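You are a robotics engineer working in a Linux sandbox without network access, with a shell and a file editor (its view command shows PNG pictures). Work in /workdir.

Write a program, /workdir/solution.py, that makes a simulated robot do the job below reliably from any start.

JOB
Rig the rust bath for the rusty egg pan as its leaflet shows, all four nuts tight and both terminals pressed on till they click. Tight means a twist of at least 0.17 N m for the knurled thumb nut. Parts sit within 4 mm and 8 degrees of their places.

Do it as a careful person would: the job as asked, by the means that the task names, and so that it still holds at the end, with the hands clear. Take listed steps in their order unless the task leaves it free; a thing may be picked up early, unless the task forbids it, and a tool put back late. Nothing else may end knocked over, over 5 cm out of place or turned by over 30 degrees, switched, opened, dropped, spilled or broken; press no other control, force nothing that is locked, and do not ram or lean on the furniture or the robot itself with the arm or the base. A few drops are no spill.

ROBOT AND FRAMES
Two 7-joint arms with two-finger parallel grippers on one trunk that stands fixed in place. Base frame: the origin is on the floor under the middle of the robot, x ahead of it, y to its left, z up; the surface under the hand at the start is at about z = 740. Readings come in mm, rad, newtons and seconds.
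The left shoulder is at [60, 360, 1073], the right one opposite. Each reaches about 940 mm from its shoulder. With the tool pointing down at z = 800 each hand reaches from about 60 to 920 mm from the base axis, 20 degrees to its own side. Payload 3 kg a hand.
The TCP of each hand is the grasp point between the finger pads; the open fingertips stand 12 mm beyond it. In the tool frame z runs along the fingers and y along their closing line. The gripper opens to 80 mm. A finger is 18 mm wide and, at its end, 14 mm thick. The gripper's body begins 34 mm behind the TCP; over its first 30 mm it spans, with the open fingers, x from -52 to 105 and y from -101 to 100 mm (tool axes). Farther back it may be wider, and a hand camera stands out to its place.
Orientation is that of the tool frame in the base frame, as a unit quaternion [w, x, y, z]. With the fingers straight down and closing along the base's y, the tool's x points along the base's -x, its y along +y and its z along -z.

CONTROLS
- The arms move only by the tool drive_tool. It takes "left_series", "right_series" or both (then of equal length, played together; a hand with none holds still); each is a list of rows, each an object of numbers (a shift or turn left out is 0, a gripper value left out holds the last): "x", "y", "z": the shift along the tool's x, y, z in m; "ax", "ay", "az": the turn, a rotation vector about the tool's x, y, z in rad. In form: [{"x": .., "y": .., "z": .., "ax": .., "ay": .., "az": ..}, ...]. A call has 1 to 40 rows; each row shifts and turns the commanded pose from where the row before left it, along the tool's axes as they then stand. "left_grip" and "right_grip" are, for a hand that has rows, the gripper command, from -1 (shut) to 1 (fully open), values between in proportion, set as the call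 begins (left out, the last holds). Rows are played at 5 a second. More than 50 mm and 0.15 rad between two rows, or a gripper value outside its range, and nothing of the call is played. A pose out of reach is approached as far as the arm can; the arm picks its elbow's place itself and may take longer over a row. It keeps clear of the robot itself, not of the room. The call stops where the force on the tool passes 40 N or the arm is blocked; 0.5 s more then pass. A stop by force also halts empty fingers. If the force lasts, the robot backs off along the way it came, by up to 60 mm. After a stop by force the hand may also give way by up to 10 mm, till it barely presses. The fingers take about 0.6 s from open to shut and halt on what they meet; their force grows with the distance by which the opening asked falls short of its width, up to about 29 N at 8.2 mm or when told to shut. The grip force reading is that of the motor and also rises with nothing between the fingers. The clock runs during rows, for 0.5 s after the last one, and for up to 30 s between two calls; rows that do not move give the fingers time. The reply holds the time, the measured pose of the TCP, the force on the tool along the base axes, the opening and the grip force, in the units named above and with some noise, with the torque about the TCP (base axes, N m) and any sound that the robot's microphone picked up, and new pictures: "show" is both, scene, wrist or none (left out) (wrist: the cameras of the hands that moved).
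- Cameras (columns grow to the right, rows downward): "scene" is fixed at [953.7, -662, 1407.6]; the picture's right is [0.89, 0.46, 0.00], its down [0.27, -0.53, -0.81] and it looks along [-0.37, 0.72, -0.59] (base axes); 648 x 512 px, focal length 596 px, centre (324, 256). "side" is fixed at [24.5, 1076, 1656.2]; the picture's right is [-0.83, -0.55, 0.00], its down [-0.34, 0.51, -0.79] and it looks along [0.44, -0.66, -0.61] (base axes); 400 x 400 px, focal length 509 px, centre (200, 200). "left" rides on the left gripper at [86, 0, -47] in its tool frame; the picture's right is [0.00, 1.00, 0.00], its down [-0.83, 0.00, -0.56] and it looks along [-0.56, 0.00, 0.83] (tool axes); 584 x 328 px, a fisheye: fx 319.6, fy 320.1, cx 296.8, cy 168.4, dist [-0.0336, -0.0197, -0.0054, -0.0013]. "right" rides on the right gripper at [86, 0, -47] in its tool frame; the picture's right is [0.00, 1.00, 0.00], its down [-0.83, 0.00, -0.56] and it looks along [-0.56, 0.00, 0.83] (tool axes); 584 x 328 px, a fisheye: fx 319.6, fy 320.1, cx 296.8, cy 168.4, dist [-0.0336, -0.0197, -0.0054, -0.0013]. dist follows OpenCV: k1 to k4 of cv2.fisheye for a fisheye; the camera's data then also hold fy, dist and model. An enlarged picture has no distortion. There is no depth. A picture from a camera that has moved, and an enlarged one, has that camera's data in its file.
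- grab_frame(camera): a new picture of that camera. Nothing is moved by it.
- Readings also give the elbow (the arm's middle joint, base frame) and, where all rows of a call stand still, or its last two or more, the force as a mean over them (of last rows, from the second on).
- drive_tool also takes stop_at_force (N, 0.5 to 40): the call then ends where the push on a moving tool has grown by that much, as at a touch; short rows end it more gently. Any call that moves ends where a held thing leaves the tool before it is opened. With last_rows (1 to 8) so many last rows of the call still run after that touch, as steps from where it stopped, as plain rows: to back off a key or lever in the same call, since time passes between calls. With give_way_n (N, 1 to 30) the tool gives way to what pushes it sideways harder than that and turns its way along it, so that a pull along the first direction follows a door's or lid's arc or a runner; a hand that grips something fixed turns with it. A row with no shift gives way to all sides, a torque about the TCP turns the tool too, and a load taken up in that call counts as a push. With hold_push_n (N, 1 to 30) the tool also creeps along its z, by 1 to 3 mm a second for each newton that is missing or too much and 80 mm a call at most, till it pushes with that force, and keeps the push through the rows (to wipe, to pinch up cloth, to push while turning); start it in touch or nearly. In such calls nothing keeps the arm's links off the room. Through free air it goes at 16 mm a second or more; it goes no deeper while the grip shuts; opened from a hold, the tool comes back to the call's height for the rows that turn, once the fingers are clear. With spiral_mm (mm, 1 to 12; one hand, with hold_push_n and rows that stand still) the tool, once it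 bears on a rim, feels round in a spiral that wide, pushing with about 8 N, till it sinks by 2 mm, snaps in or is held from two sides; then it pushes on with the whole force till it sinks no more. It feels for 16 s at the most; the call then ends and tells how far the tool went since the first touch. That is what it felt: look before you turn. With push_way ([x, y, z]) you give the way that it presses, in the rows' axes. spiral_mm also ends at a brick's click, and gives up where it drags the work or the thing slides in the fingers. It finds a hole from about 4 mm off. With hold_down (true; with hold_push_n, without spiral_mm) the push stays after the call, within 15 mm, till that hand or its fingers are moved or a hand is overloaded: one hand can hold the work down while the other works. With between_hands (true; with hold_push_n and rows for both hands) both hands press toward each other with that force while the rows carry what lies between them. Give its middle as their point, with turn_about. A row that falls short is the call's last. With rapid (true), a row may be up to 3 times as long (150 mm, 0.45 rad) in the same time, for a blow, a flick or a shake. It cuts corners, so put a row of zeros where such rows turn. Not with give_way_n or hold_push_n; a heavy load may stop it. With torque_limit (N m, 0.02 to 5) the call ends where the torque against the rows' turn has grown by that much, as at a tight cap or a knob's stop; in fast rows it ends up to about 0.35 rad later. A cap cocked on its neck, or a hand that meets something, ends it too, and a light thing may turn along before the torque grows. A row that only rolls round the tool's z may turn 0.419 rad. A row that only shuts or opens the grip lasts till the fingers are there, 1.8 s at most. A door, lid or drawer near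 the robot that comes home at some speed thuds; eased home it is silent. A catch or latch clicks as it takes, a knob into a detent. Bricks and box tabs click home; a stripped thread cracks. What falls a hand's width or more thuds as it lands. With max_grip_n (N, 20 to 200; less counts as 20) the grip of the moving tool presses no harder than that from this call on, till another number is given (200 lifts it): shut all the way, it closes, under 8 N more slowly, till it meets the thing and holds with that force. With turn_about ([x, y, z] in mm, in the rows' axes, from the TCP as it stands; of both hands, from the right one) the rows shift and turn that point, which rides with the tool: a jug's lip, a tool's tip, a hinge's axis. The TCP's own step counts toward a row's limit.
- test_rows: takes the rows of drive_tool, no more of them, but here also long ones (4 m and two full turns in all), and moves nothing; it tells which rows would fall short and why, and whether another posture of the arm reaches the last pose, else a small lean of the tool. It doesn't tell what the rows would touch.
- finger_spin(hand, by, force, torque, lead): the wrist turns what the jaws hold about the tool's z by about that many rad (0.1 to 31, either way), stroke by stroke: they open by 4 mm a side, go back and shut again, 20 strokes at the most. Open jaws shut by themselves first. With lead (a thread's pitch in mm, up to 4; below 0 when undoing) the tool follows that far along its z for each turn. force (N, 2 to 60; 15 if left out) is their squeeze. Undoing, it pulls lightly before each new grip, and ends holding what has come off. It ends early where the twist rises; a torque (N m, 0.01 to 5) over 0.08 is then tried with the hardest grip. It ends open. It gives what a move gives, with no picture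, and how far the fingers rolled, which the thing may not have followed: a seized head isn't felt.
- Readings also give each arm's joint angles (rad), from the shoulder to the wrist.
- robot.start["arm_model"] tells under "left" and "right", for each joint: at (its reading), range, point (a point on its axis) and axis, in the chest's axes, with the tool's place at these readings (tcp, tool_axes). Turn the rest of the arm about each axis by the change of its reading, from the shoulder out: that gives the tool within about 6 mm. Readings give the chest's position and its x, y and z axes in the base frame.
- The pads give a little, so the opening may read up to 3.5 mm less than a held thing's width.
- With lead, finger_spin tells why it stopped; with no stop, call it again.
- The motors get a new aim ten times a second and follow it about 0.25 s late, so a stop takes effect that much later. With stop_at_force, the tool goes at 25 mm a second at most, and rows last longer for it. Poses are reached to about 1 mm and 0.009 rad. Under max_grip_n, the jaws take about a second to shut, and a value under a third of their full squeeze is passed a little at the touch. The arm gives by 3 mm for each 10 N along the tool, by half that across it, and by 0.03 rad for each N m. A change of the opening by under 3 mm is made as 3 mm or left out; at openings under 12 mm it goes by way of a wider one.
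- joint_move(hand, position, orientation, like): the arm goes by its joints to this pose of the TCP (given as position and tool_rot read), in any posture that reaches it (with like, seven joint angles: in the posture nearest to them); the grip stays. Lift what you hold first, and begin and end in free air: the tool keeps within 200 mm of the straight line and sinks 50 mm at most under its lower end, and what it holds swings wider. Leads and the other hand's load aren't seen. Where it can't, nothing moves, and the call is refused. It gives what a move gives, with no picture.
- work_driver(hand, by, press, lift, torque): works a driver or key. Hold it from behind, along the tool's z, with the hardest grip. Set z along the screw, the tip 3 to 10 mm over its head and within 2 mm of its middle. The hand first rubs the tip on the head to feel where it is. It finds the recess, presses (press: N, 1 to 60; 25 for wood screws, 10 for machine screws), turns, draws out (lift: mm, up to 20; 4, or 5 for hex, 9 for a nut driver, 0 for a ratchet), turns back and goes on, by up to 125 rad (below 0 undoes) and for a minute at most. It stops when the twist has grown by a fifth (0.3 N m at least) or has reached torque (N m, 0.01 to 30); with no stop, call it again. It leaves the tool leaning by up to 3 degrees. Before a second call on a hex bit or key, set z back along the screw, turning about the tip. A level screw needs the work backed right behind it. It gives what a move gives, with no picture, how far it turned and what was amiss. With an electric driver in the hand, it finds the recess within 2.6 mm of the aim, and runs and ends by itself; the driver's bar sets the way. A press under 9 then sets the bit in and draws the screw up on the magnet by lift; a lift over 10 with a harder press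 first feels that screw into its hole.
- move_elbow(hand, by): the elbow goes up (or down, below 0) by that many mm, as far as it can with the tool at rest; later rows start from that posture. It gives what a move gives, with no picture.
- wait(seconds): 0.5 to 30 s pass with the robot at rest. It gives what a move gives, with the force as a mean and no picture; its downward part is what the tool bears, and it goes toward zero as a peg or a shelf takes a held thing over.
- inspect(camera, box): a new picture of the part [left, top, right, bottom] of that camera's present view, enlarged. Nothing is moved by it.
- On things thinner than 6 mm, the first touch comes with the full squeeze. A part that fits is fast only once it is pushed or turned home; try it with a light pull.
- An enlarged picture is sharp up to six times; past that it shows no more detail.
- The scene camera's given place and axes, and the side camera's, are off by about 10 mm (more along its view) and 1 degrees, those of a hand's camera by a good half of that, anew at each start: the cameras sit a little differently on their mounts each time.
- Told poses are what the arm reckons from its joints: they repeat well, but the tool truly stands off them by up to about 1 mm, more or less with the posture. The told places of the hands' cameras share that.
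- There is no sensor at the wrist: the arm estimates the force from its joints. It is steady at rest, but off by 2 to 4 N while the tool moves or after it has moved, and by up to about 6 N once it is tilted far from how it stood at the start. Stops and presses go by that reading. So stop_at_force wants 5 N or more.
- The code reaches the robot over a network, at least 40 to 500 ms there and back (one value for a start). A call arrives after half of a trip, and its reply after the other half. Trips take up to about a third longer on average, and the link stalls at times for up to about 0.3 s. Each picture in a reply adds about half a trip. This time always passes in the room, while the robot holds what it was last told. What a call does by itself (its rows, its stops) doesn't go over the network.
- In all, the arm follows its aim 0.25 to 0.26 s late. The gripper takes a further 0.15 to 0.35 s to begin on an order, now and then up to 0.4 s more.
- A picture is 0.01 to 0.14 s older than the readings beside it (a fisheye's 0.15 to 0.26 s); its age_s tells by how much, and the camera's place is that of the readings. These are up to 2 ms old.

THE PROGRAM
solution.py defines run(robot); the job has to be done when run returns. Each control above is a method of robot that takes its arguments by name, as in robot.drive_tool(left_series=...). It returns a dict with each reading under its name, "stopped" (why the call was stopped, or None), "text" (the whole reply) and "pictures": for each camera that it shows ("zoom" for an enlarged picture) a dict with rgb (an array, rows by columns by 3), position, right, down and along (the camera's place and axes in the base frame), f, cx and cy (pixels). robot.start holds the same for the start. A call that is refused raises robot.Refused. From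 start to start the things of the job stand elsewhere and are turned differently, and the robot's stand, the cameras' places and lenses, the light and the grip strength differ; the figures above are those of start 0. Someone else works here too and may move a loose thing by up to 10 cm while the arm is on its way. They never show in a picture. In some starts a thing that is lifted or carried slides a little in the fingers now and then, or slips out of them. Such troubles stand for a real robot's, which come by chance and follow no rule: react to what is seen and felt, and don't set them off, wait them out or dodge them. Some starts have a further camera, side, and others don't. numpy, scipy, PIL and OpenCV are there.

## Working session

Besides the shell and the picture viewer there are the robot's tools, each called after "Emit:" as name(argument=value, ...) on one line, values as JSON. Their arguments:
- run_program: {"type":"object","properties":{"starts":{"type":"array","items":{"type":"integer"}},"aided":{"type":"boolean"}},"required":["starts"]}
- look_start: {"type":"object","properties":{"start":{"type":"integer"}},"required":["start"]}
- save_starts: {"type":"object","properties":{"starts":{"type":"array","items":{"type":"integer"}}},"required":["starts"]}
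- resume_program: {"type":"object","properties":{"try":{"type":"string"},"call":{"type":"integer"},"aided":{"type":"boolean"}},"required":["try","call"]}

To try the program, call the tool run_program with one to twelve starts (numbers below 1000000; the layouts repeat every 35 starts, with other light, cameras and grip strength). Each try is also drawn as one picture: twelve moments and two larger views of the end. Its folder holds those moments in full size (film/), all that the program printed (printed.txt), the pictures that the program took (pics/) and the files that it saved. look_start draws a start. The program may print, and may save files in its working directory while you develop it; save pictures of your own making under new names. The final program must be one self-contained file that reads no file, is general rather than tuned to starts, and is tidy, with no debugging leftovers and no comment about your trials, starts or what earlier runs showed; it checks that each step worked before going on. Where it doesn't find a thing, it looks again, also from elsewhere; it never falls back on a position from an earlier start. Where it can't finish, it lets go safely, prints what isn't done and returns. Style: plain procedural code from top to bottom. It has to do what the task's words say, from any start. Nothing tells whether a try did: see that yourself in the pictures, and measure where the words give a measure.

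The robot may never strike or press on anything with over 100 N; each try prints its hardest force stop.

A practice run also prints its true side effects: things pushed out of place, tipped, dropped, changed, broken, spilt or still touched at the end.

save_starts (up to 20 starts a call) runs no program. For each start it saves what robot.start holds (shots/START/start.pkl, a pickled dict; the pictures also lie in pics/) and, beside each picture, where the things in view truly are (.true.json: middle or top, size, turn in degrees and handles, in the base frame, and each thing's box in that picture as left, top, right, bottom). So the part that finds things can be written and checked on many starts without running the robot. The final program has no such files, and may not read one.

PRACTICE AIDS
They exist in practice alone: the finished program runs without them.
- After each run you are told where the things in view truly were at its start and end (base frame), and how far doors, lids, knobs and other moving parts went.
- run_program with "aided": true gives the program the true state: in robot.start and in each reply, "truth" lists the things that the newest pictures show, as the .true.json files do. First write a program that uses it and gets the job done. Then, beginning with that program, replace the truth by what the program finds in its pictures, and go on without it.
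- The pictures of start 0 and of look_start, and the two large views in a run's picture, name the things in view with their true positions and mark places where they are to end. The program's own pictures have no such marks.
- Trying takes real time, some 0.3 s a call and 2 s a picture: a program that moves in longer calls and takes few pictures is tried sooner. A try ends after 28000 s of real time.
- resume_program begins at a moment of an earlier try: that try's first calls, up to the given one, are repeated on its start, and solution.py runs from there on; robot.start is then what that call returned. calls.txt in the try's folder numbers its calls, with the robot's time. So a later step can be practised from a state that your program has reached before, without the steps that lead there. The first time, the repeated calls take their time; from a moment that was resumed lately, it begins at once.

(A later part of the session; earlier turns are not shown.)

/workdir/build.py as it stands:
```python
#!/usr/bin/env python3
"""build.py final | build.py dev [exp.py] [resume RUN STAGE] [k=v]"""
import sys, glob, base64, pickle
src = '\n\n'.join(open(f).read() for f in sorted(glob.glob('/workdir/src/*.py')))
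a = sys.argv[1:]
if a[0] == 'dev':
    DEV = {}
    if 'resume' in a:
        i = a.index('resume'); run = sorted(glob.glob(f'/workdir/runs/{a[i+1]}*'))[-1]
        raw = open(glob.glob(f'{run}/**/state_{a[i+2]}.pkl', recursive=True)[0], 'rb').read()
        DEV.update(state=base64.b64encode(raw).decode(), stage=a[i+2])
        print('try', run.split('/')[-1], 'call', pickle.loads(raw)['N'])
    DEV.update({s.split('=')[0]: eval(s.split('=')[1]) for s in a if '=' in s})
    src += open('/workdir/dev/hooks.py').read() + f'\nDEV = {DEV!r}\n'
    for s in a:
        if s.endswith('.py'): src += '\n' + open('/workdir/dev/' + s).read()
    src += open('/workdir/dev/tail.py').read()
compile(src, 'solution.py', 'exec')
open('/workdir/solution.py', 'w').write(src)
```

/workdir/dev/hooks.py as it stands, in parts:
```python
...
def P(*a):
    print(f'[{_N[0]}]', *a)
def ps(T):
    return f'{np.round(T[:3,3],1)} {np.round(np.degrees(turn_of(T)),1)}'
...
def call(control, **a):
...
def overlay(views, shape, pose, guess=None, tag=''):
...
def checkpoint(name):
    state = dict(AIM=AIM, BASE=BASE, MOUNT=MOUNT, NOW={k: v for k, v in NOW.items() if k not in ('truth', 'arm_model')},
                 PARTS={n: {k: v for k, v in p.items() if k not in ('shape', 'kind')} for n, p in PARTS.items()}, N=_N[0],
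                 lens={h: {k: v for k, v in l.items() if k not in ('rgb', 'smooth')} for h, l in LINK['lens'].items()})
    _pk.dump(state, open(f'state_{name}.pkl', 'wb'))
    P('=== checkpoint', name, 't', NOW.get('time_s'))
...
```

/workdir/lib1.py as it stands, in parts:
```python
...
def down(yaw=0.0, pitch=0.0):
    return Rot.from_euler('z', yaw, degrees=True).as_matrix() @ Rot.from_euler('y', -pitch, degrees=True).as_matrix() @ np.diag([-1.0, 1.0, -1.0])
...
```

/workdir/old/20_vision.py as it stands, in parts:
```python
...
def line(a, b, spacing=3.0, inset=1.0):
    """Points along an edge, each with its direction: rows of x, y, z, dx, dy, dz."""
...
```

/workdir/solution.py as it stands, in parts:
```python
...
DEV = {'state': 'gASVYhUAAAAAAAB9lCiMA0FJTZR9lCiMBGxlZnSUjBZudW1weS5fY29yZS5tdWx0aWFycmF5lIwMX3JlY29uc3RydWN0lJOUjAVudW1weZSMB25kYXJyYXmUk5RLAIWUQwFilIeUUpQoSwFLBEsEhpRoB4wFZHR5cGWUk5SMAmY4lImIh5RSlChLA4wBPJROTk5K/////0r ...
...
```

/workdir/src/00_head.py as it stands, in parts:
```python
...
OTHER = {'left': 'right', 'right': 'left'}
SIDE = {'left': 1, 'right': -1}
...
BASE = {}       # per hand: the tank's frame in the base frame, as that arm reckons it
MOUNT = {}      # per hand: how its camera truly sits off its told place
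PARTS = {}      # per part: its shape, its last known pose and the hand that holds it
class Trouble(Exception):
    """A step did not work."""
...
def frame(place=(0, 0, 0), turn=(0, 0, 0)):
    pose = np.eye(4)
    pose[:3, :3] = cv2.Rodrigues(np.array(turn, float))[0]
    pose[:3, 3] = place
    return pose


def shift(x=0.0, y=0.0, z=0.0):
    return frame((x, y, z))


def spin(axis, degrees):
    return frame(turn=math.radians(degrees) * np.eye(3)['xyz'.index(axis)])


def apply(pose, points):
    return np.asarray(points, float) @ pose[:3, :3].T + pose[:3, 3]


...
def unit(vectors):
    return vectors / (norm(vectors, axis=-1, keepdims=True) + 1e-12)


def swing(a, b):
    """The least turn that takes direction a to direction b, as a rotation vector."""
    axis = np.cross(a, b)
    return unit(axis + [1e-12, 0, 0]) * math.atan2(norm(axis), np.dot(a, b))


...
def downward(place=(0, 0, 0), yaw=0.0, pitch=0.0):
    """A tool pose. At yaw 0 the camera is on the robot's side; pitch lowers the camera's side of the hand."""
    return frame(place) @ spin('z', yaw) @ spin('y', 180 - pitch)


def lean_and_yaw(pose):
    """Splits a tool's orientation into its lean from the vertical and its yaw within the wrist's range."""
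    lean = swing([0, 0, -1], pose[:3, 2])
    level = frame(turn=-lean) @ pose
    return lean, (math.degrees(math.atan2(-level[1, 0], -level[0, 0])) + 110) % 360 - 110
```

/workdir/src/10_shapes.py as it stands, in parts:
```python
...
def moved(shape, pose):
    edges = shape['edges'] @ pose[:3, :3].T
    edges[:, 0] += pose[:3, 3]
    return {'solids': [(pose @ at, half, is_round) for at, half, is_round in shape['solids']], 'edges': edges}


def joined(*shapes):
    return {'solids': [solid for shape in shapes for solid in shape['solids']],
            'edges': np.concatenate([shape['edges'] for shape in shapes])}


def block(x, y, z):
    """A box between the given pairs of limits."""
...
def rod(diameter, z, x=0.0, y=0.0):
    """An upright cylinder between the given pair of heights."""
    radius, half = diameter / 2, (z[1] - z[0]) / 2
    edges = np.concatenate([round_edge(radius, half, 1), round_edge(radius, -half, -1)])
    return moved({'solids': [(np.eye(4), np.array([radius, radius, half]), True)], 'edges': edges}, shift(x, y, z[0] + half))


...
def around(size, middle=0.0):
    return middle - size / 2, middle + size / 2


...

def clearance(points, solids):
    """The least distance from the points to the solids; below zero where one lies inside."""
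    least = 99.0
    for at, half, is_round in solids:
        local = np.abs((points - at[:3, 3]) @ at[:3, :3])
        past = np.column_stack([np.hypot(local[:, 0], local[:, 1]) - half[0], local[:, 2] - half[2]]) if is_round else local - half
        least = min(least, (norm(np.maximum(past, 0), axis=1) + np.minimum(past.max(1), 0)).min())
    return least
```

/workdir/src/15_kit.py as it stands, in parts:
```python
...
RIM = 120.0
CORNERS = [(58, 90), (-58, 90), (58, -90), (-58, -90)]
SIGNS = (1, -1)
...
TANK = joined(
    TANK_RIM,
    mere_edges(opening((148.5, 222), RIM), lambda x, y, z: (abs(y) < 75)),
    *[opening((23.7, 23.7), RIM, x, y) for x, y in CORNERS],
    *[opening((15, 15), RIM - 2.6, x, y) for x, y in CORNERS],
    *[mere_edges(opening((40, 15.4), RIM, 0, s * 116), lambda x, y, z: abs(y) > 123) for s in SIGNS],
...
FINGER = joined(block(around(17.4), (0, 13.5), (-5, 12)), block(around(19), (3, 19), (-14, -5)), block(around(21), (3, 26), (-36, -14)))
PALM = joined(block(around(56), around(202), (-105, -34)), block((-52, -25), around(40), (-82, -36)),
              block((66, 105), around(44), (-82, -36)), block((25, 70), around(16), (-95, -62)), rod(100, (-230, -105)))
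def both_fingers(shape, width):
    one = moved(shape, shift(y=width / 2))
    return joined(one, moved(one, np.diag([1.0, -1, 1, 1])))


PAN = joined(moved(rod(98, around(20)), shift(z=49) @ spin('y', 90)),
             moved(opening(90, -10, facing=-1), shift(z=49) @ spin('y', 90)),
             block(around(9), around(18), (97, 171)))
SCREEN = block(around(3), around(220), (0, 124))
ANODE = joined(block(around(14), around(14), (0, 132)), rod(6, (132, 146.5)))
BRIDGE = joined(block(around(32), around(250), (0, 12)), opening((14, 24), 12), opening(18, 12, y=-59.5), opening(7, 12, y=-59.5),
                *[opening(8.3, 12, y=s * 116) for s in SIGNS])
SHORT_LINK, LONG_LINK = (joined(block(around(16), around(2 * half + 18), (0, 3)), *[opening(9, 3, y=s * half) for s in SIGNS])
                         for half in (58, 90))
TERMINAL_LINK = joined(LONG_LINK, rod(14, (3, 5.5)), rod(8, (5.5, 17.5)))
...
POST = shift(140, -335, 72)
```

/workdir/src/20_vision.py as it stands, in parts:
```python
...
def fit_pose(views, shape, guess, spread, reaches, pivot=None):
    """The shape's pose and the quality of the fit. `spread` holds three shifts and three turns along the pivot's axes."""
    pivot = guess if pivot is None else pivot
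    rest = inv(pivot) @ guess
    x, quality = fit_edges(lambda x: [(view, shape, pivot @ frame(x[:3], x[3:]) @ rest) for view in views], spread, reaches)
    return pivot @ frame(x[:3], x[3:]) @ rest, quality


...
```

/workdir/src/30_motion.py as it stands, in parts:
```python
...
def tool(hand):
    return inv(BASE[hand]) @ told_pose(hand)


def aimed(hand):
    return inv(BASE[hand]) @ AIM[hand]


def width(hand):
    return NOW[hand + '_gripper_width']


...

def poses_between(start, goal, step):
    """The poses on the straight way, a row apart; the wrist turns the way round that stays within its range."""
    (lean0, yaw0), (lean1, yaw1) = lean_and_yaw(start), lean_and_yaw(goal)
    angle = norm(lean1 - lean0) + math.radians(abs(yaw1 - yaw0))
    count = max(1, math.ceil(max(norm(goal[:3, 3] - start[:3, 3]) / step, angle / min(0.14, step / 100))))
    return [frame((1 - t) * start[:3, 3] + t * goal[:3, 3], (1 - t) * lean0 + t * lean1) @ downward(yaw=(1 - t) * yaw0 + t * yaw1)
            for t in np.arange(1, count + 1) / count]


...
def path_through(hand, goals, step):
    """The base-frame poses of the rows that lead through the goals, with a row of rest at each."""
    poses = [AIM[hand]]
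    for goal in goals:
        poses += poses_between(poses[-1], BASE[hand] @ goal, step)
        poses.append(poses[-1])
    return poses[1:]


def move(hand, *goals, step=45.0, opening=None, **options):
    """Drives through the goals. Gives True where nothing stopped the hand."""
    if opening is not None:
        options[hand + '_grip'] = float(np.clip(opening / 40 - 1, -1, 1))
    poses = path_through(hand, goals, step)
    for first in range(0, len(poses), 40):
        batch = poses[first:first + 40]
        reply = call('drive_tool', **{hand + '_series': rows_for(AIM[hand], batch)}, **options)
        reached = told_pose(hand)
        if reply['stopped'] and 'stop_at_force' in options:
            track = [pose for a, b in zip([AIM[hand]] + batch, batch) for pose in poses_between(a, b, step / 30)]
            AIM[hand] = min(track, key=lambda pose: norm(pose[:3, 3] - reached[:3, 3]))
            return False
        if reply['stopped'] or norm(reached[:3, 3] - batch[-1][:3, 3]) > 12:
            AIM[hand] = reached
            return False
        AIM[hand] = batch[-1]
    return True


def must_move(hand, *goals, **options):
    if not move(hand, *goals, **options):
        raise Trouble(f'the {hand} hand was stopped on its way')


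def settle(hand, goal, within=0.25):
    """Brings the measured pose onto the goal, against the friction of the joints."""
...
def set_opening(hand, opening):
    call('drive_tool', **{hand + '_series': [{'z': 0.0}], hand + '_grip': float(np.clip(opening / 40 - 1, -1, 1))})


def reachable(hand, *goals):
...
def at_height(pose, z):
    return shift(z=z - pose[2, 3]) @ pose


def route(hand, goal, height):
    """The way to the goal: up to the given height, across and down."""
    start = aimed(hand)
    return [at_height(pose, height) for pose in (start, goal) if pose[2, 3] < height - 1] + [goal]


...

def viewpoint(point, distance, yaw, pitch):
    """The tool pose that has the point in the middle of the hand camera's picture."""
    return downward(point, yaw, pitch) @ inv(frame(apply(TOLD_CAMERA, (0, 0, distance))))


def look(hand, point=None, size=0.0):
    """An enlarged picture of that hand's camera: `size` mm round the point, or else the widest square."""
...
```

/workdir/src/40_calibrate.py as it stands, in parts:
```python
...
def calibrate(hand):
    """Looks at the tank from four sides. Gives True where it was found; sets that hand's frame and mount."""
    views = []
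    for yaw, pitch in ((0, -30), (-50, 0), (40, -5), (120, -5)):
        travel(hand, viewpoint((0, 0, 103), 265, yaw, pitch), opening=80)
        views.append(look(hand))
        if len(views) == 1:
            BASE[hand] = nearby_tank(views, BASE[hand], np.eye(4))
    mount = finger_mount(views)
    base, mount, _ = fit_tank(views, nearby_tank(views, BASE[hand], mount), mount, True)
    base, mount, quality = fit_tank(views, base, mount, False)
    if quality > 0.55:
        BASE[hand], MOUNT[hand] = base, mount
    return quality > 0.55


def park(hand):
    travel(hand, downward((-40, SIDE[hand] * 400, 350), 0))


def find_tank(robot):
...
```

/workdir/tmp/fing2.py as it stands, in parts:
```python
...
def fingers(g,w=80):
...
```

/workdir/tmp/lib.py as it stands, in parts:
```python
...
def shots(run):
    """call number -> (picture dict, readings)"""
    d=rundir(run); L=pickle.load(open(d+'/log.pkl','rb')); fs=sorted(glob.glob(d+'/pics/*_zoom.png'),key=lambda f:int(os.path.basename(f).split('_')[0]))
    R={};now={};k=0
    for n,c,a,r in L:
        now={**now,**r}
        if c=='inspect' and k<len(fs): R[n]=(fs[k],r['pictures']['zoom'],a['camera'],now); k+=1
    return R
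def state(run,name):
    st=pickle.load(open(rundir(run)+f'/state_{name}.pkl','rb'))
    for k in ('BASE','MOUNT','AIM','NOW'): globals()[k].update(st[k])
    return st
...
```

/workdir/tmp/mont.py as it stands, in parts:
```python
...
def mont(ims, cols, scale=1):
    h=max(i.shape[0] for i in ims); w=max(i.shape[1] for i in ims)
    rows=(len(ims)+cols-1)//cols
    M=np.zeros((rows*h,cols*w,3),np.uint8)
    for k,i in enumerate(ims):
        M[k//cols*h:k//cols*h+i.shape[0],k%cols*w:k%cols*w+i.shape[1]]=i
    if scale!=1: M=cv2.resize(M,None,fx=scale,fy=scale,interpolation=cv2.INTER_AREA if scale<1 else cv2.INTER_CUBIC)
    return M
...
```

View /workdir/start0/pics/000_scene.png

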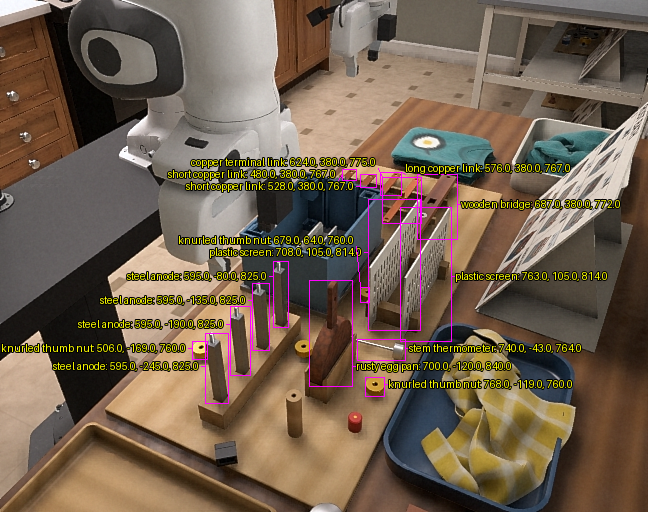

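```bash
cd /workdir && ls runs/009_start0 runs/009_start0/pics | head -60; cat tmp/zm.py tmp/off.py tmp/mont.py; cat shots/0/pics/000_scene.true.json | head -c 3000
```

```text
runs/009_start0:
calls.txt
film
film.png
pics
printed.txt
solution.py

runs/009_start0/pics:
000_left.json
000_left.png
000_right.json
000_right.png
000_scene.json
000_scene.png
000_side.json
000_side.png
004_zoom.json
004_zoom.png
006_zoom.json
006_zoom.png
009_zoom.json
009_zoom.png
011_zoom.json
011_zoom.png
014_zoom.json
014_zoom.png
015_zoom.json
015_zoom.png
016_zoom.json
016_zoom.png
018_zoom.json
018_zoom.png
022_zoom.json
022_zoom.png
025_zoom.json
025_zoom.png
027_zoom.json
027_zoom.png
030_zoom.json
030_zoom.png
import sys; sys.path.insert(0,'/workdir/tmp')
from mont import mont
import cv2,glob,os
# usage: zm.py run pattern cols scale [rot] [ids]
run=sys.argv[1]
if run=='last': run=sorted(glob.glob('/workdir/runs/*'))[-1]
else: run=glob.glob('/workdir/runs/'+run+'*')[0]
fs=sorted(glob.glob(run+'/pics/'+sys.argv[2]+'.png'))
if len(sys.argv)>6:
    ids=[int(i) for i in sys.argv[6].split(',')]
    fs=[f for f in fs if int(os.path.basename(f).split('_')[0]) in ids]
ims=[]
for f in fs:
    i=cv2.imread(f)
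    if len(sys.argv)>5 and sys.argv[5]=='1': i=i[::-1,::-1].copy()
    cv2.putText(i,os.path.basename(f)[:-4],(5,20),0,0.6,(0,255,0),2); ims.append(i)
cv2.imwrite('/workdir/tmp/a.png',mont(ims,int(sys.argv[3]),float(sys.argv[4])))
print(len(fs))
import numpy as np, cv2, json, glob, os
from scipy.spatial.transform import Rotation as Rot
def load(f):
    c=json.load(open(f[:-4]+'.json'))
    for k in ('position','right','down','along','dist'):
        if k in c: c[k]=np.array(c[k],float)
    c['rgb']=cv2.imread(f)[:,:,::-1].copy()
    return c
def zooms(run): return [load(f) for f in sorted(glob.glob(f'/workdir/runs/{run}/pics/*zoom.png'))]
def pic(run,i): return load(glob.glob(f'/workdir/runs/{run}/pics/{i:03d}_*.png')[0])
def ray(c,uv):
    uv=np.asarray(uv,float)
    d=np.stack([(uv[...,0]-c['cx'])/c['f'],(uv[...,1]-c['cy'])/c['f'],np.ones(uv.shape[:-1])],-1)
    d=d@np.stack([c['right'],c['down'],c['along']])
    return d/np.linalg.norm(d,axis=-1,keepdims=True)
def tri(obs):
    A=np.zeros((3,3));b=np.zeros(3)
    for c,uv in obs:
        d=ray(c,uv);M=np.eye(3)-np.outer(d,d);A+=M;b+=M@c['position']
    return np.linalg.solve(A,b)
def onz(c,uv,z):
    d=ray(c,uv); return c['position']+d*((z-c['position'][2])/d[...,2])[...,None]
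import sys, pickle, numpy as np, cv2
def mont(ims, cols, scale=1):
    h=max(i.shape[0] for i in ims); w=max(i.shape[1] for i in ims)
    rows=(len(ims)+cols-1)//cols
    M=np.zeros((rows*h,cols*w,3),np.uint8)
    for k,i in enumerate(ims):
        M[k//cols*h:k//cols*h+i.shape[0],k%cols*w:k%cols*w+i.shape[1]]=i
    if scale!=1: M=cv2.resize(M,None,fx=scale,fy=scale,interpolation=cv2.INTER_AREA if scale<1 else cv2.INTER_CUBIC)
    return M
if __name__=='__main__':
    for g in range(0,36,6):
        ims=[]
        for s in range(g,g+6):
            i=cv2.imread(f'shots/{s}/pics/000_scene.png'); cv2.putText(i,str(s),(5,25),0,0.9,(0,255,255),2); ims.append(i)
        cv2.imwrite(f'tmp/scene_{g}.png',mont(ims,3))
{"time_s": 0.0, "things": [{"name": "plastic screen", "centre": [708.0, 105.0, 814.0], "size": [220.0, 3.0, 124.0], "yaw": -90.0, "tilt": 1, "foot_top_z": [752.0, 876.0], "box": [368, 199, 420, 330]}, {"name": "plastic screen", "centre": [763.0, 105.0, 814.0], "size": [220.0, 3.0, 124.0], "yaw": -90.0, "tilt": 1, "foot_top_z": [752.0, 876.0], "box": [400, 207, 451, 341]}, {"name": "steel anode", "centre": [595.0, -80.0, 825.0], "size": [14.0, 14.0, 147.0], "yaw": -90.0, "tilt": 0, "foot_top_z": [752.0, 898.0], "box": [273, 261, 288, 327]}, {"name": "steel anode", "centre": [595.0, -135.0, 825.0], "size": [14.0, 14.0, 147.0], "yaw": -90.0, "tilt": 0, "foot_top_z": [752.0, 898.0], "box": [252, 283, 269, 350]}, {"name": "steel anode", "centre": [595.0, -190.0, 825.0], "size": [14.0, 14.0, 147.0], "yaw": -90.0, "tilt": 0, "foot_top_z": [752.0, 898.0], "box": [230, 306, 250, 375]}, {"name": "steel anode", "centre": [595.0, -245.0, 825.0], "size": [14.0, 14.0, 147.0], "yaw": -90.0, "tilt": 0, "foot_top_z": [752.0, 898.0], "box": [205, 333, 228, 403]}, {"name": "rusty egg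 pan", "centre": [700.0, -120.0, 840.0], "size": [98.0, 20.0, 171.0], "yaw": -90.0, "tilt": 0, "foot_top_z": [755.0, 926.0], "box": [309, 280, 352, 386]}, {"name": "wooden bridge", "centre": [687.0, 380.0, 772.0], "size": [250.0, 32.0, 12.0], "yaw": -90.0, "tilt": 0, "foot_top_z": [766.0, 778.0], "box": [417, 174, 457, 239]}, {"name": "short copper link", "centre": [480.0, 380.0, 767.0], "size": [134.0, 16.0, 3.0], "yaw": -90.0, "tilt": 0, "foot_top_z": [766.0, 769.0], "box": [342, 169, 356, 180]}, {"name": "short copper link", "centre": [528.0, 380.0, 767.0], "size": [134.0, 16.0, 3.0], "yaw": -90.0, "tilt": 0, "foot_top_z": [766.0, 769.0], "box": [360, 174, 376, 187]}, {"name": "long copper link", "centre": [576.0, 380.0, 767.0], "size": [198.0, 16.0, 3.0], "yaw": -90.0, "tilt": 0, "foot_top_z": [766.0, 769.0], "box": [380, 172, 401, 195]}, {"name": "copper terminal link", "centre": [624.0, 380.0, 775.0], "size": [198.0, 16.0, 18.0], "yaw": -90.0, "tilt": 0, "foot_top_z": [766.0, 784.0], "box": [382, 177, 421, 223]}, {"name": "stem thermometer", "centre": [740.0, -43.0, 764.0], "size": [24.0, 24.0, 81.0], "yaw": 96.0, "tilt": 90, "foot_top_z": [749.0, 778.0], "box": [357, 339, 405, 360]}, {"name": "knurled thumb nut", "centre": [506.0, -169.0, 760.0], "size": [24.0, 24.0, 16.0], "yaw": 155.0, "tilt": 0, "foot_top_z": [752.0, 768.0], "box": [192, 341, 207, 359]}, {"name": "knurled thumb nut", "centre": [679.0, 64.0, 760.0], "size": [24.0, 24.0, 16.0], "yaw": 8.0, "tilt": 0, "foot_top_z": [752.0, 768.0], "box": [360, 287, 369, 302]}, {"name": "knurled thumb nut", "centre": [768.0, -119.0, 760.0], "size": [24.0, 24.0, 16.0], "yaw": 79.0, "tilt": 0, "foot_top_z": [752.0, 768.0], "box": [365, 377, 384, 396]}]}
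```

```bash
cd /workdir && python3 - <<'E'
import sys,glob,cv2; sys.path.insert(0,'tmp')
from mont import mont
ims=[]
for s in (0,5,6,7,8,10):
    fs=sorted(glob.glob(f'runs/009_start{s}/pics/*zoom.png'))
    i=cv2.imread(fs[4])[::-1,::-1].copy(); cv2.putText(i,str(s),(5,20),0,.7,(0,255,255),2); ims.append(i)
cv2.imwrite('tmp/a.png',mont(ims,3,1))
E
```

```text
(no output)
```

View /workdir/tmp/a.png

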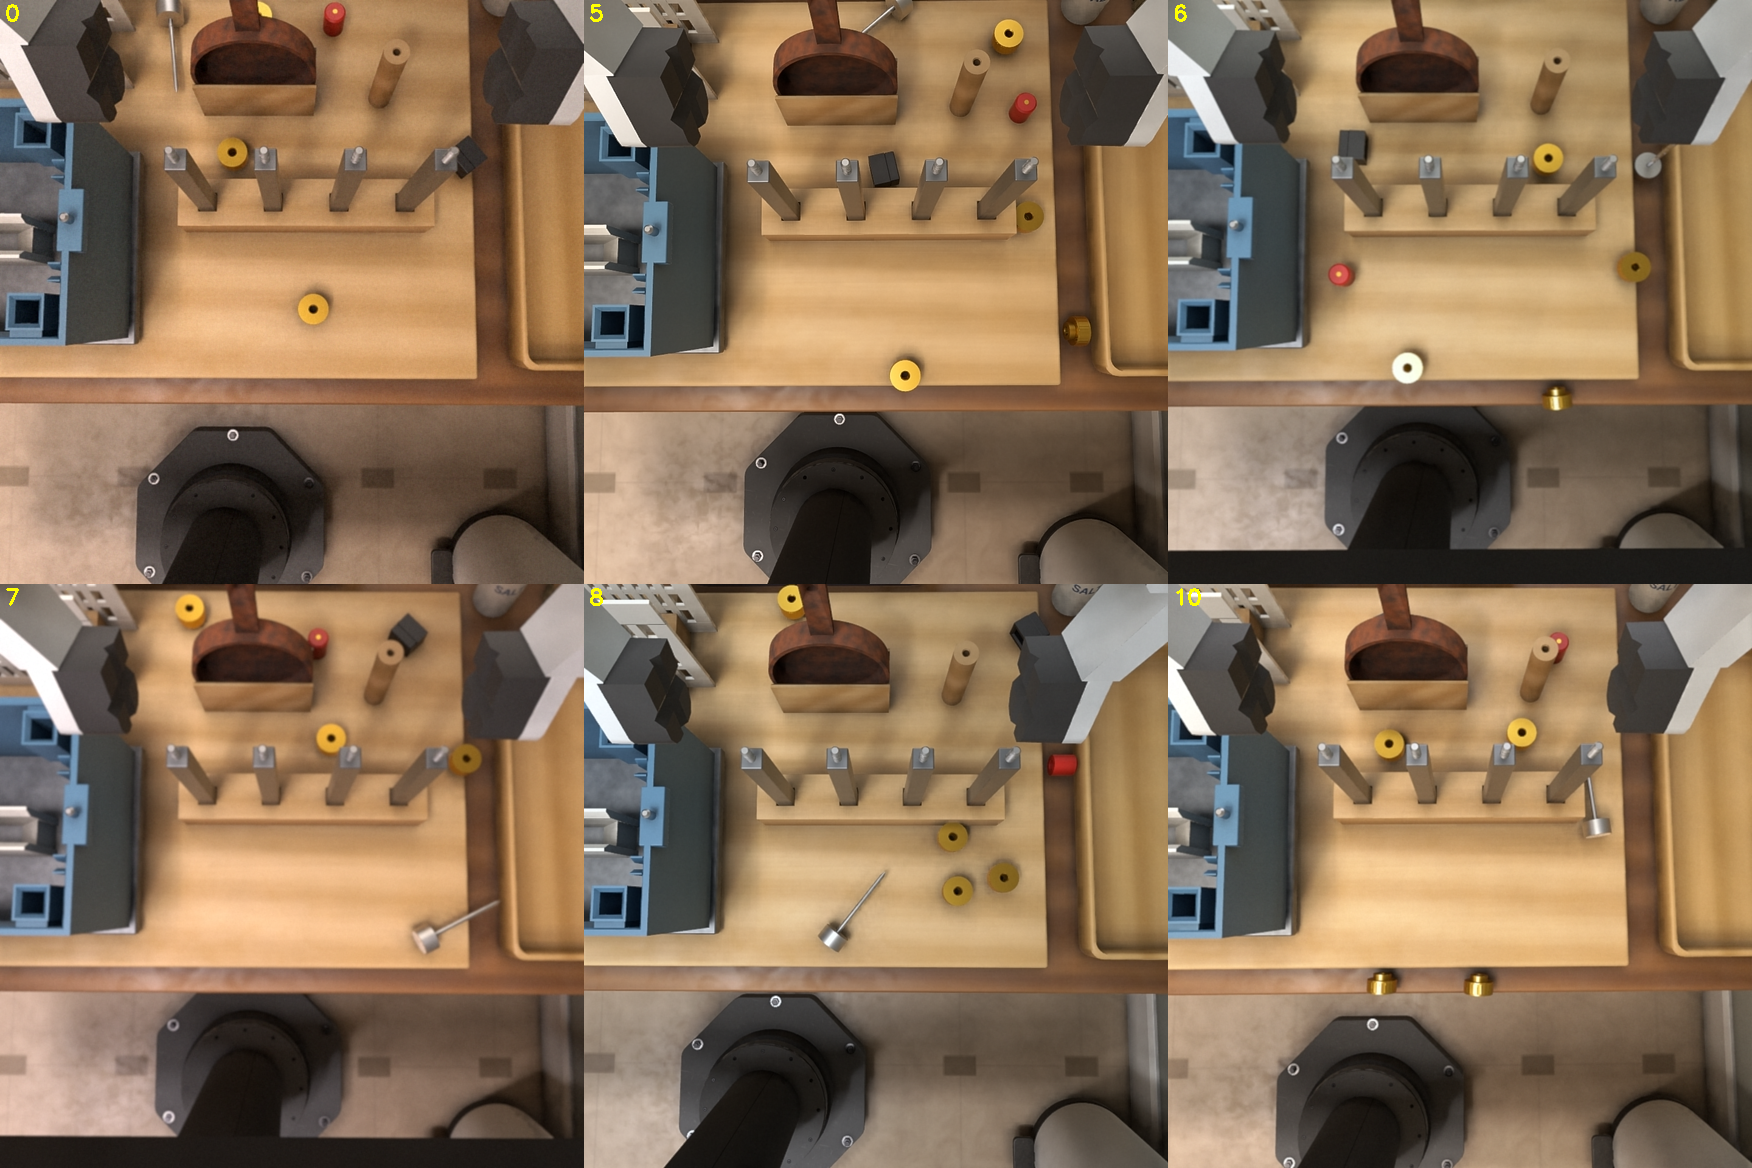

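```bash
cd /workdir && cat > tmp/w1.py <<'E'
exec(open('/workdir/tmp/lib.py').read())
state('011','tank'); S=shots('011'); print(list(S))
E
python3 tmp/w1.py; python3 - <<'E'
import sys,cv2; sys.path.insert(0,'/workdir/tmp')
from mont import mont
ims=[]
for s in (1,3,9,14,22,31):
    i=cv2.imread(f'/workdir/shots/{s}/pics/000_scene.png'); cv2.putText(i,str(s),(5,25),0,0.9,(0,255,255),2); ims.append(i)
cv2.imwrite('/workdir/tmp/a.png',mont(ims,3,.85))
E
```

```text
[3, 5, 7, 9, 12, 14, 16, 18, 21, 35, 36, 43, 57, 58, 63, 77, 78, 85, 99, 100, 105, 119, 120, 125, 139, 140, 145, 159, 160, 166, 169, 172, 175, 178, 181, 184, 188, 191, 194, 197, 201, 204, 207, 210, 214, 217, 220, 223, 227, 230, 244, 245, 250]
```

View /workdir/tmp/a.png

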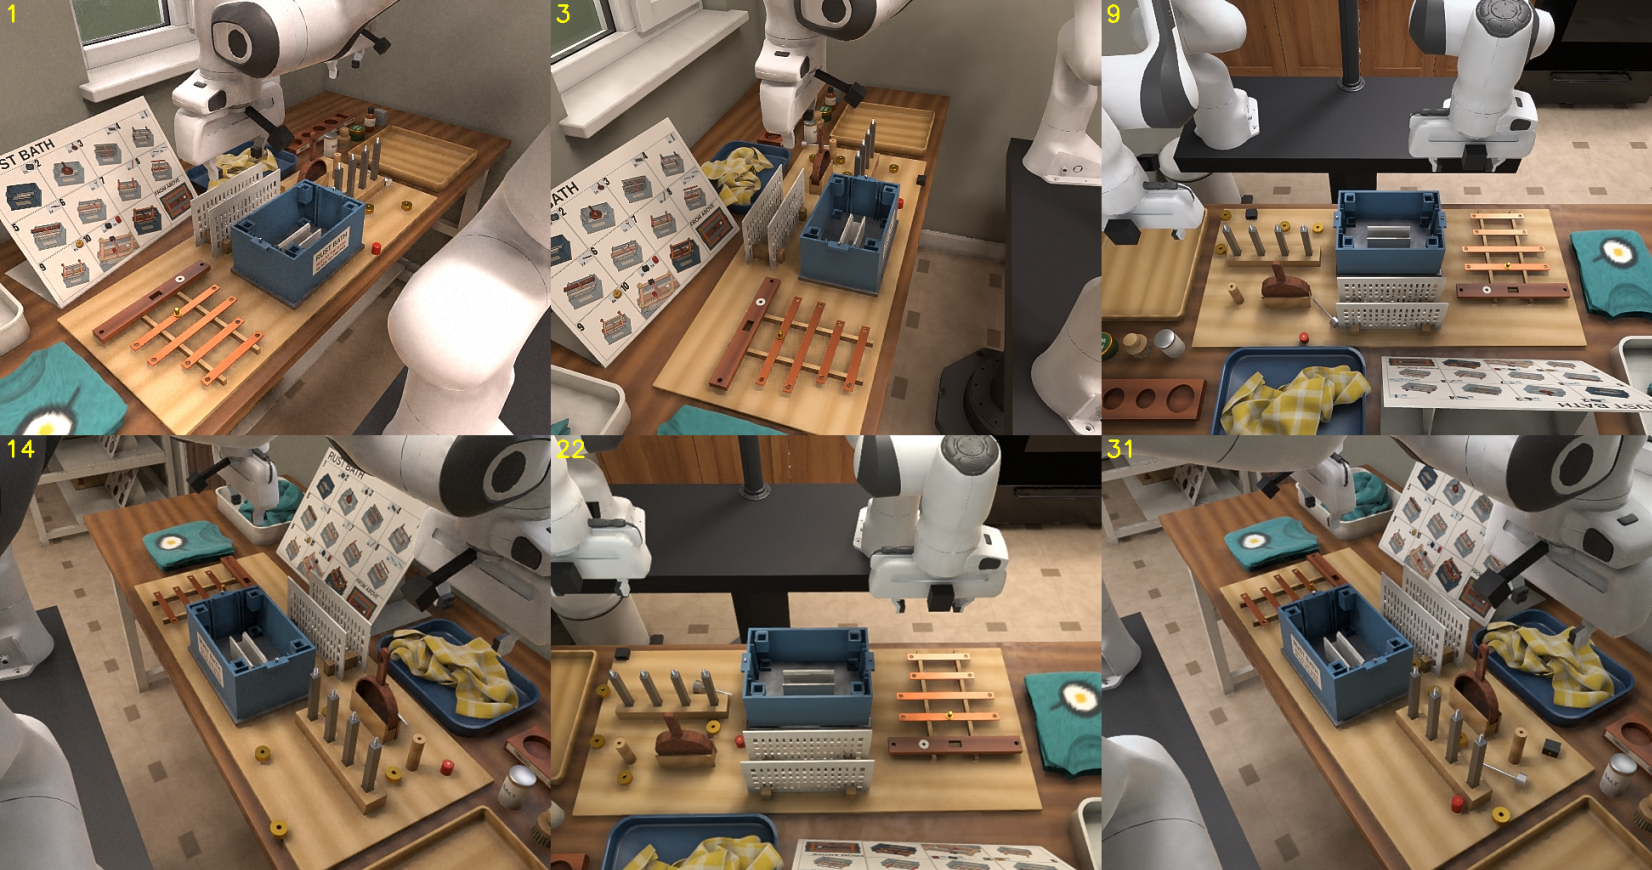

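```bash
cd /workdir && python3 - <<'E'
import re
p='src/00_head.py'; s=open(p).read()
s=s[:s.index('def lean_and_yaw')]+'''def lean_and_yaw(hand, pose):
    """Splits a tool's orientation into its lean from the vertical and its yaw within that wrist's range."""
    lean = swing([0, 0, -1], pose[:3, 2])
    level = frame(turn=-lean) @ pose
    least = -180 - 65 * SIDE[hand]
    return lean, (math.degrees(math.atan2(-level[1, 0], -level[0, 0])) - least) % 360 + least
'''
open(p,'w').write(s)

p='src/10_shapes.py'; s=open(p).read()
s=s[:s.index('def clearance')]+'''def skin(solids, spacing):
    """Points all over the faces of the solids."""
    found = []
    for at, half, is_round in solids:
        lines = [np.linspace(-size, size, int(2 * size / spacing) + 2) for size in half]
        for k in range(3):
            points = np.stack(np.meshgrid(*[line[[0, -1]] if j == k else line for j, line in enumerate(lines)]), -1).reshape(-1, 3)
            if is_round:
                points[:, :2] = unit(points[:, :2]) * np.abs(points[:, :2]).max(1, keepdims=True)
            found.append(apply(at, points))
    return np.concatenate(found)


def apart(shape, first, second):
    """How far the shape's points lie apart at the two poses, at the most."""
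    return norm(apply(first, shape['edges'][:, 0]) - apply(second, shape['edges'][:, 0]), axis=1).max()
'''
open(p,'w').write(s)

p='src/40_calibrate.py'; s=open(p).read()
s=s.replace("viewpoint((0, 0, 103), 265, yaw, pitch)","viewpoint((0, 0, 103), 265, -SIDE[hand] * yaw, pitch)")
open(p,'w').write(s)

p='src/30_motion.py'; s=open(p).read()
s=s.replace("def poses_between(start, goal, step):","def poses_between(hand, start, goal, step):").replace("lean_and_yaw(start), lean_and_yaw(goal)","lean_and_yaw(hand, start), lean_and_yaw(hand, goal)")
s=s.replace("poses_between(poses[-1]","poses_between(hand, poses[-1]").replace("poses_between(a, b,","poses_between(hand, a, b,")
a=s.index('def route'); b=s.index('def viewpoint')
s=s[:a]+'''def route(hand, start, goal, opening=80):
    """The way to the goal: up till the hand and its load clear everything on the way, across and down."""
    load = [solid for part in PARTS.values() if part['hand'] == hand for solid in moved(part['shape'], part['grip'])['solids']]
    points = skin(both_fingers(FINGER, opening)['solids'] + PALM['solids'] + load, 12)
    heights = np.maximum(swollen(height_map(), 18), 100)
    level = max(pose[2, 3] - headroom(apply(pose, points), heights) for pose in [start] + poses_between(hand, start, goal, 20))
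    return [at_height(pose, level) for pose in (start, goal) if pose[2, 3] < level - 1] + [goal]


def travel(hand, goal, **options):
    must_move(hand, *route(hand, aimed(hand), goal), **options)


'''+s[b:]
open(p,'w').write(s)
E
cat > src/25_world.py <<'E'
# ---------------------------------------------------------------- what stands on the table

TABLE = -12.0
MAP_CORNER = np.array([-400, -800])
BOARD = block((-116, 240), (-412, 412), (TABLE, 0))
FIXTURES = joined(
    block(around(168), around(240), (0, 6)),
    block((15, 55), (-374, -161), (0, 26)),
    block((123, 157), (-279, -171), (0, 47)),
    *[block((131, 221), (s * 68, s * 86), (0, 28)) for s in SIGNS],
    *[block((-103, 150), around(8, 275 + s * 39), (0, 14)) for s in SIGNS],
    rod(20, (0, POST[2, 3]), *POST[:2, 3]))
CLUTTER = joined(
    block((-130, 190), (-790, -435), (TABLE, 15)),
    block((200, 330), (-700, -440), (TABLE, 80)),
    block((250, 540), (-350, -20), (TABLE, 70)),
    block((-110, 540), (440, 790), (TABLE, 90)),
    *[block((270 + 20 * k, 540), (-20, 440), (TABLE, 30 + 40 * k)) for k in range(8)])


def lay_out_kit():
    """Lists the parts: where they wait, where they belong and how they are taken."""
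    def add(name, shape, home, seat, **facts):
        PARTS[name] = dict(shape=shape, pose=home, home=home, seat=seat, hand=None, grip=None, seated=False, **facts)

    add('pan', PAN, shift(140, -225, 3), shift(z=17), taker='right', hold=downward((0, 0, 164)), width=17.0, opening=45,
        entry=58, play=(3, 3, 0.5, 0.03, 0.03, 0.03))
    for k, (x, seat) in enumerate(((148, -33), (203, 33)), 1):
        add(f'screen {k}', SCREEN, shift(x), shift(seat, 0, 14), taker='left', hold=downward((0, 45, 118), -90), width=3.0,
            opening=30, entry=114, play=(3, 3, 0.3, 0.005, 0.03, 0.02))
    for k, (x, y) in enumerate(CORNERS, 1):
        add(f'anode {k}', ANODE, shift(35, -130 - 55 * k), shift(x, y, 14), taker='right', hold=downward((0, 0, 126)), width=14.0,
            opening=36, entry=114, play=(3, 3, 0.3, 0.03, 0.03, 0.05))
    flat = dict(taker='left', play=(3, 3, 0.3, 0.002, 0.002, 0.03))
    add('bridge', BRIDGE, shift(127, 275, 14), shift(z=RIM), hold=downward((0, -45, 16), -90), width=31.2, opening=50, entry=76, **flat)
    flat.update(hold=downward((0, 24, 7.5), -90, 15), width=15.3, opening=34, entry=21)
    for k, (x, y) in enumerate(((-80, 90), (-32, -90)), 1):
        add(f'short link {k}', SHORT_LINK, shift(x, 275, 14), shift(0, y, 146) @ spin('z', 90), **flat)
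    add('long link', LONG_LINK, shift(16, 275, 14), shift(58, 0, 149), **flat)
    add('terminal link', TERMINAL_LINK, shift(64, 275, 14), shift(-58, 0, 149), **flat)


def pose_of(name):
    part = PARTS[name]
    return tool(part['hand']) @ part['grip'] if part['hand'] else part['pose']


def solids_of(names):
    return [solid for name in names if pose_of(name) is not None for solid in moved(PARTS[name]['shape'], pose_of(name))['solids']]


def among(view, *left_out):
    """The view with all that may hide the named parts."""
    others = solids_of(name for name in PARTS if name not in left_out)
    return dict(view, blockers=view['blockers'] + FIXTURES['solids'] + others + (TANK['solids'] if left_out else []))


def height_map(*left_out):
    """How high things stand, mm by mm, without the named parts and those in the hands."""
    lying = solids_of(name for name, part in PARTS.items() if name not in left_out and not part['hand'])
    solids = joined(BOARD, FIXTURES, CLUTTER, TANK)['solids'] + lying
    heights = np.full((1600, 1000), TABLE, np.float32)
    for points in sorted((skin([solid], solid[1].max() / 3) for solid in solids), key=lambda points: points[:, 2].max()):
        cv2.fillConvexPoly(heights, cv2.convexHull(np.rint(points[:, :2] - MAP_CORNER).astype(np.int32)), float(points[:, 2].max()))
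    return heights


def swollen(heights, margin):
    return cv2.dilate(heights, cv2.getStructuringElement(cv2.MORPH_ELLIPSE, (2 * margin + 1,) * 2)) + margin


def height_at(points, heights):
    cells = np.clip(np.rint(points[..., :2] - MAP_CORNER).astype(int), 0, np.array(heights.shape[::-1]) - 1)
    return heights[cells[..., 1], cells[..., 0]]


def headroom(points, heights):
    return (points[..., 2] - height_at(points, heights)).min(-1)
E
cat > src/50_large.py <<'E'
# ---------------------------------------------------------------- taking and seating the large parts

def middle_and_size(name, pose):
    points = apply(pose, PARTS[name]['shape']['edges'][:, 0])
    return (points.min(0) + points.max(0)) / 2, norm(np.ptp(points, axis=0))


def look_at(hand, name, pose):
    middle, size = middle_and_size(name, pose)
    return look(hand, middle, size + 50)


def fit_part(name, views, guess, spread, reaches=(4, 3, 2, 1, 1), pivot=None):
    return fit_pose([among(view, name) for view in views], PARTS[name]['shape'], guess, spread, reaches, pivot)


def registered(view):
    """The view with the arm's error taken out, by where it shows the tank."""
    tank, _ = fit_pose([among(view)], TANK, np.eye(4), (0.8, 0.8, 0.8, 0, 0, 0.003), (2.5, 1.5, 1, 1), shift(z=RIM))
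    return dict(view, pose=inv(tank) @ view['pose'], error=inv(tank))


def watch_tank(hand):
    """Puts the idle hand where its camera sees the work on the tank."""
    for yaw in (65, 80, 95):
        goal = viewpoint((0, 0, 185), 400, -SIDE[hand] * yaw, 25)
        if norm(aimed(hand)[:3, 3] - goal[:3, 3]) < 5:
            return
        if reachable(hand, *route(hand, aimed(hand), goal)):
            return travel(hand, goal, opening=80)
    raise Trouble(f'the {hand} hand cannot get a view of the tank')


def take_from_rack(name):
    part = PARTS[name]
    hand = part['taker']
    middle, size = middle_and_size(name, part['pose'])
    travel(hand, viewpoint(middle, max(1.15 * size, 230), 0, -10), opening=part['opening'] if False else 80)
    part['pose'], quality = fit_part(name, [look_at(hand, name, part['pose'])], part['pose'], part['play'], (6, 4, 3, 2, 1, 1))
    travel(hand, part['pose'] @ part['hold'] @ shift(z=-35), opening=part['opening'])
    part['pose'], quality = fit_part(name, [look(hand)], part['pose'], np.array(part['play']) / 3)
    goal = part['pose'] @ part['hold']
    must_move(hand, goal @ shift(z=-3), step=10, stop_at_force=10)
    settle(hand, goal, 0.4)
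    set_opening(hand, 0)
    if abs(width(hand) - part['width']) > 2:
        raise Trouble(f'the {name} is not between the fingers')
    part.update(hand=hand, grip=inv(part['hold']))
    must_move(hand, frame(45 * part['pose'][:3, 2]) @ aimed(hand), step=15)


def gauge(name):
    """Measures how the held part sits in the fingers. Gives the views and the arm's error against the tank."""
    part = PARTS[name]
    hand = part['hand']
    views = [registered(look(hand)), registered(look_at(OTHER[hand], name, pose_of(name)))]
    true_tool = views[0]['error'] @ tool(hand)
    pose, quality = fit_part(name, views, true_tool @ part['grip'], (3, 0.4, 3, 0.004, 0.05, 0.004), pivot=true_tool)
    part['grip'] = inv(true_tool) @ pose
    return views, views[0]['error']


def way_in(name, views):
    """The poses that the part has to pass, from just over its seat down."""
    part = PARTS[name]
    hover = shift(z=part['entry']) @ part['seat']
    if name != 'bridge':
        return [hover, part['seat']]
    pan = PARTS['pan']
    pan['pose'], _ = fit_part('pan', views, pan['pose'], (0.5, 0.5, 0.2, 0.01, 0.01, 0.01), (3, 2, 1, 1))
    over = shift(*apply(pan['pose'], (0, 0, 171))[:2]) @ hover
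    return [over, shift(z=-25) @ over, shift(z=25) @ part['seat'], part['seat']]


def seat_large(name):
    part = PARTS[name]
    hand = part['hand']
    travel(hand, shift(z=part['entry'] + 8) @ part['seat'] @ inv(part['grip']))
    for _ in range(4):
        views, error = gauge(name)
        goals = [inv(error) @ pose @ inv(part['grip']) for pose in way_in(name, views)]
        off = apart(part['shape'], pose_of(name), goals[0] @ part['grip'])
        must_move(hand, goals[0], step=10)
        settle(hand, goals[0])
        if off < 2:
            break
    lag = aimed(hand) @ inv(goals[0])
    move(hand, *[lag @ goal for goal in goals[1:-1]], shift(z=-2.5) @ lag @ goals[-1], step=5, stop_at_force=7)
    views, error = gauge(name)
    pose = error @ pose_of(name)
    set_opening(hand, width(hand) + 6)
    part.update(hand=None, pose=pose)
    must_move(hand, shift(z=60) @ aimed(hand), step=15)
    views = [registered(look(hand)), registered(look_at(OTHER[hand], name, part['seat']))]
    part['pose'], quality = fit_part(name, views, part['seat'], (1.5, 1.5, 1, 0.02, 0.02, 0.02))
    part['seated'] = True
E
cat >> dev/hooks.py <<'E'
def truth_of(name):
    """nearest true thing of that kind: centre in the tank frame by the true origin"""
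    return None
if 'fit_part' in globals():
    _fp0 = fit_part
    def fit_part(name, views, guess, spread, *a, **k):
        import sys as _s
        T, q = _fp0(name, views, guess, spread, *a, **k)
        who = _s._getframe(1).f_code.co_name
        piv = k.get('pivot'); piv = guess if piv is None else piv
        if not DEV.get('quiet'):
            P(f'{who}: {name} q={q:.2f} {ps(T)} d={ps(inv(piv) @ T @ inv(guess) @ piv)}', *[ps(v['error']) for v in views if 'error' in v])
        if q < DEV.get('ovq', 0): overlay([among(v, name) for v in views], PARTS[name]['shape'], T, guess, f'{name} {q:.2f}')
        return T, q
E
cat > dev/e4.py <<'E'
def survey():
    for h,pts in (('right',[(-30,-300,0),(170,-300,0),(-60,-60,0),(170,-60,0)]),('left',[(-60,130,0),(170,130,0),(-30,310,0),(170,310,0)])):
        park(OTHER[h])
        for p in pts:
            travel(h,viewpoint(p,380,0,-28),opening=80); look(h)
def run(robot):
    lay_out_kit()
    find_tank(robot)
    for h in BASE: P(h,ps(BASE[h]),ps(MOUNT[h]))
    checkpoint('tank')
    for name,part in PARTS.items():
        h=part['taker']
        try:
            watch_tank(OTHER[h])
            take_from_rack(name)
            seat_large(name)
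        except Trouble as e:
            P('TROUBLE',name,e,width(h))
            look(h); call('grab_frame',camera='scene')
            if part['hand'] is None or width(h)<1.5:
                part['hand']=None; set_opening(h,50)
            else: return
        if name=='bridge':
            checkpoint('bridge'); survey()
    checkpoint('links')
    for h in OTHER: park(h)
E
./build.py dev e4.py ovq=0.5
```

```text
(no output)
```

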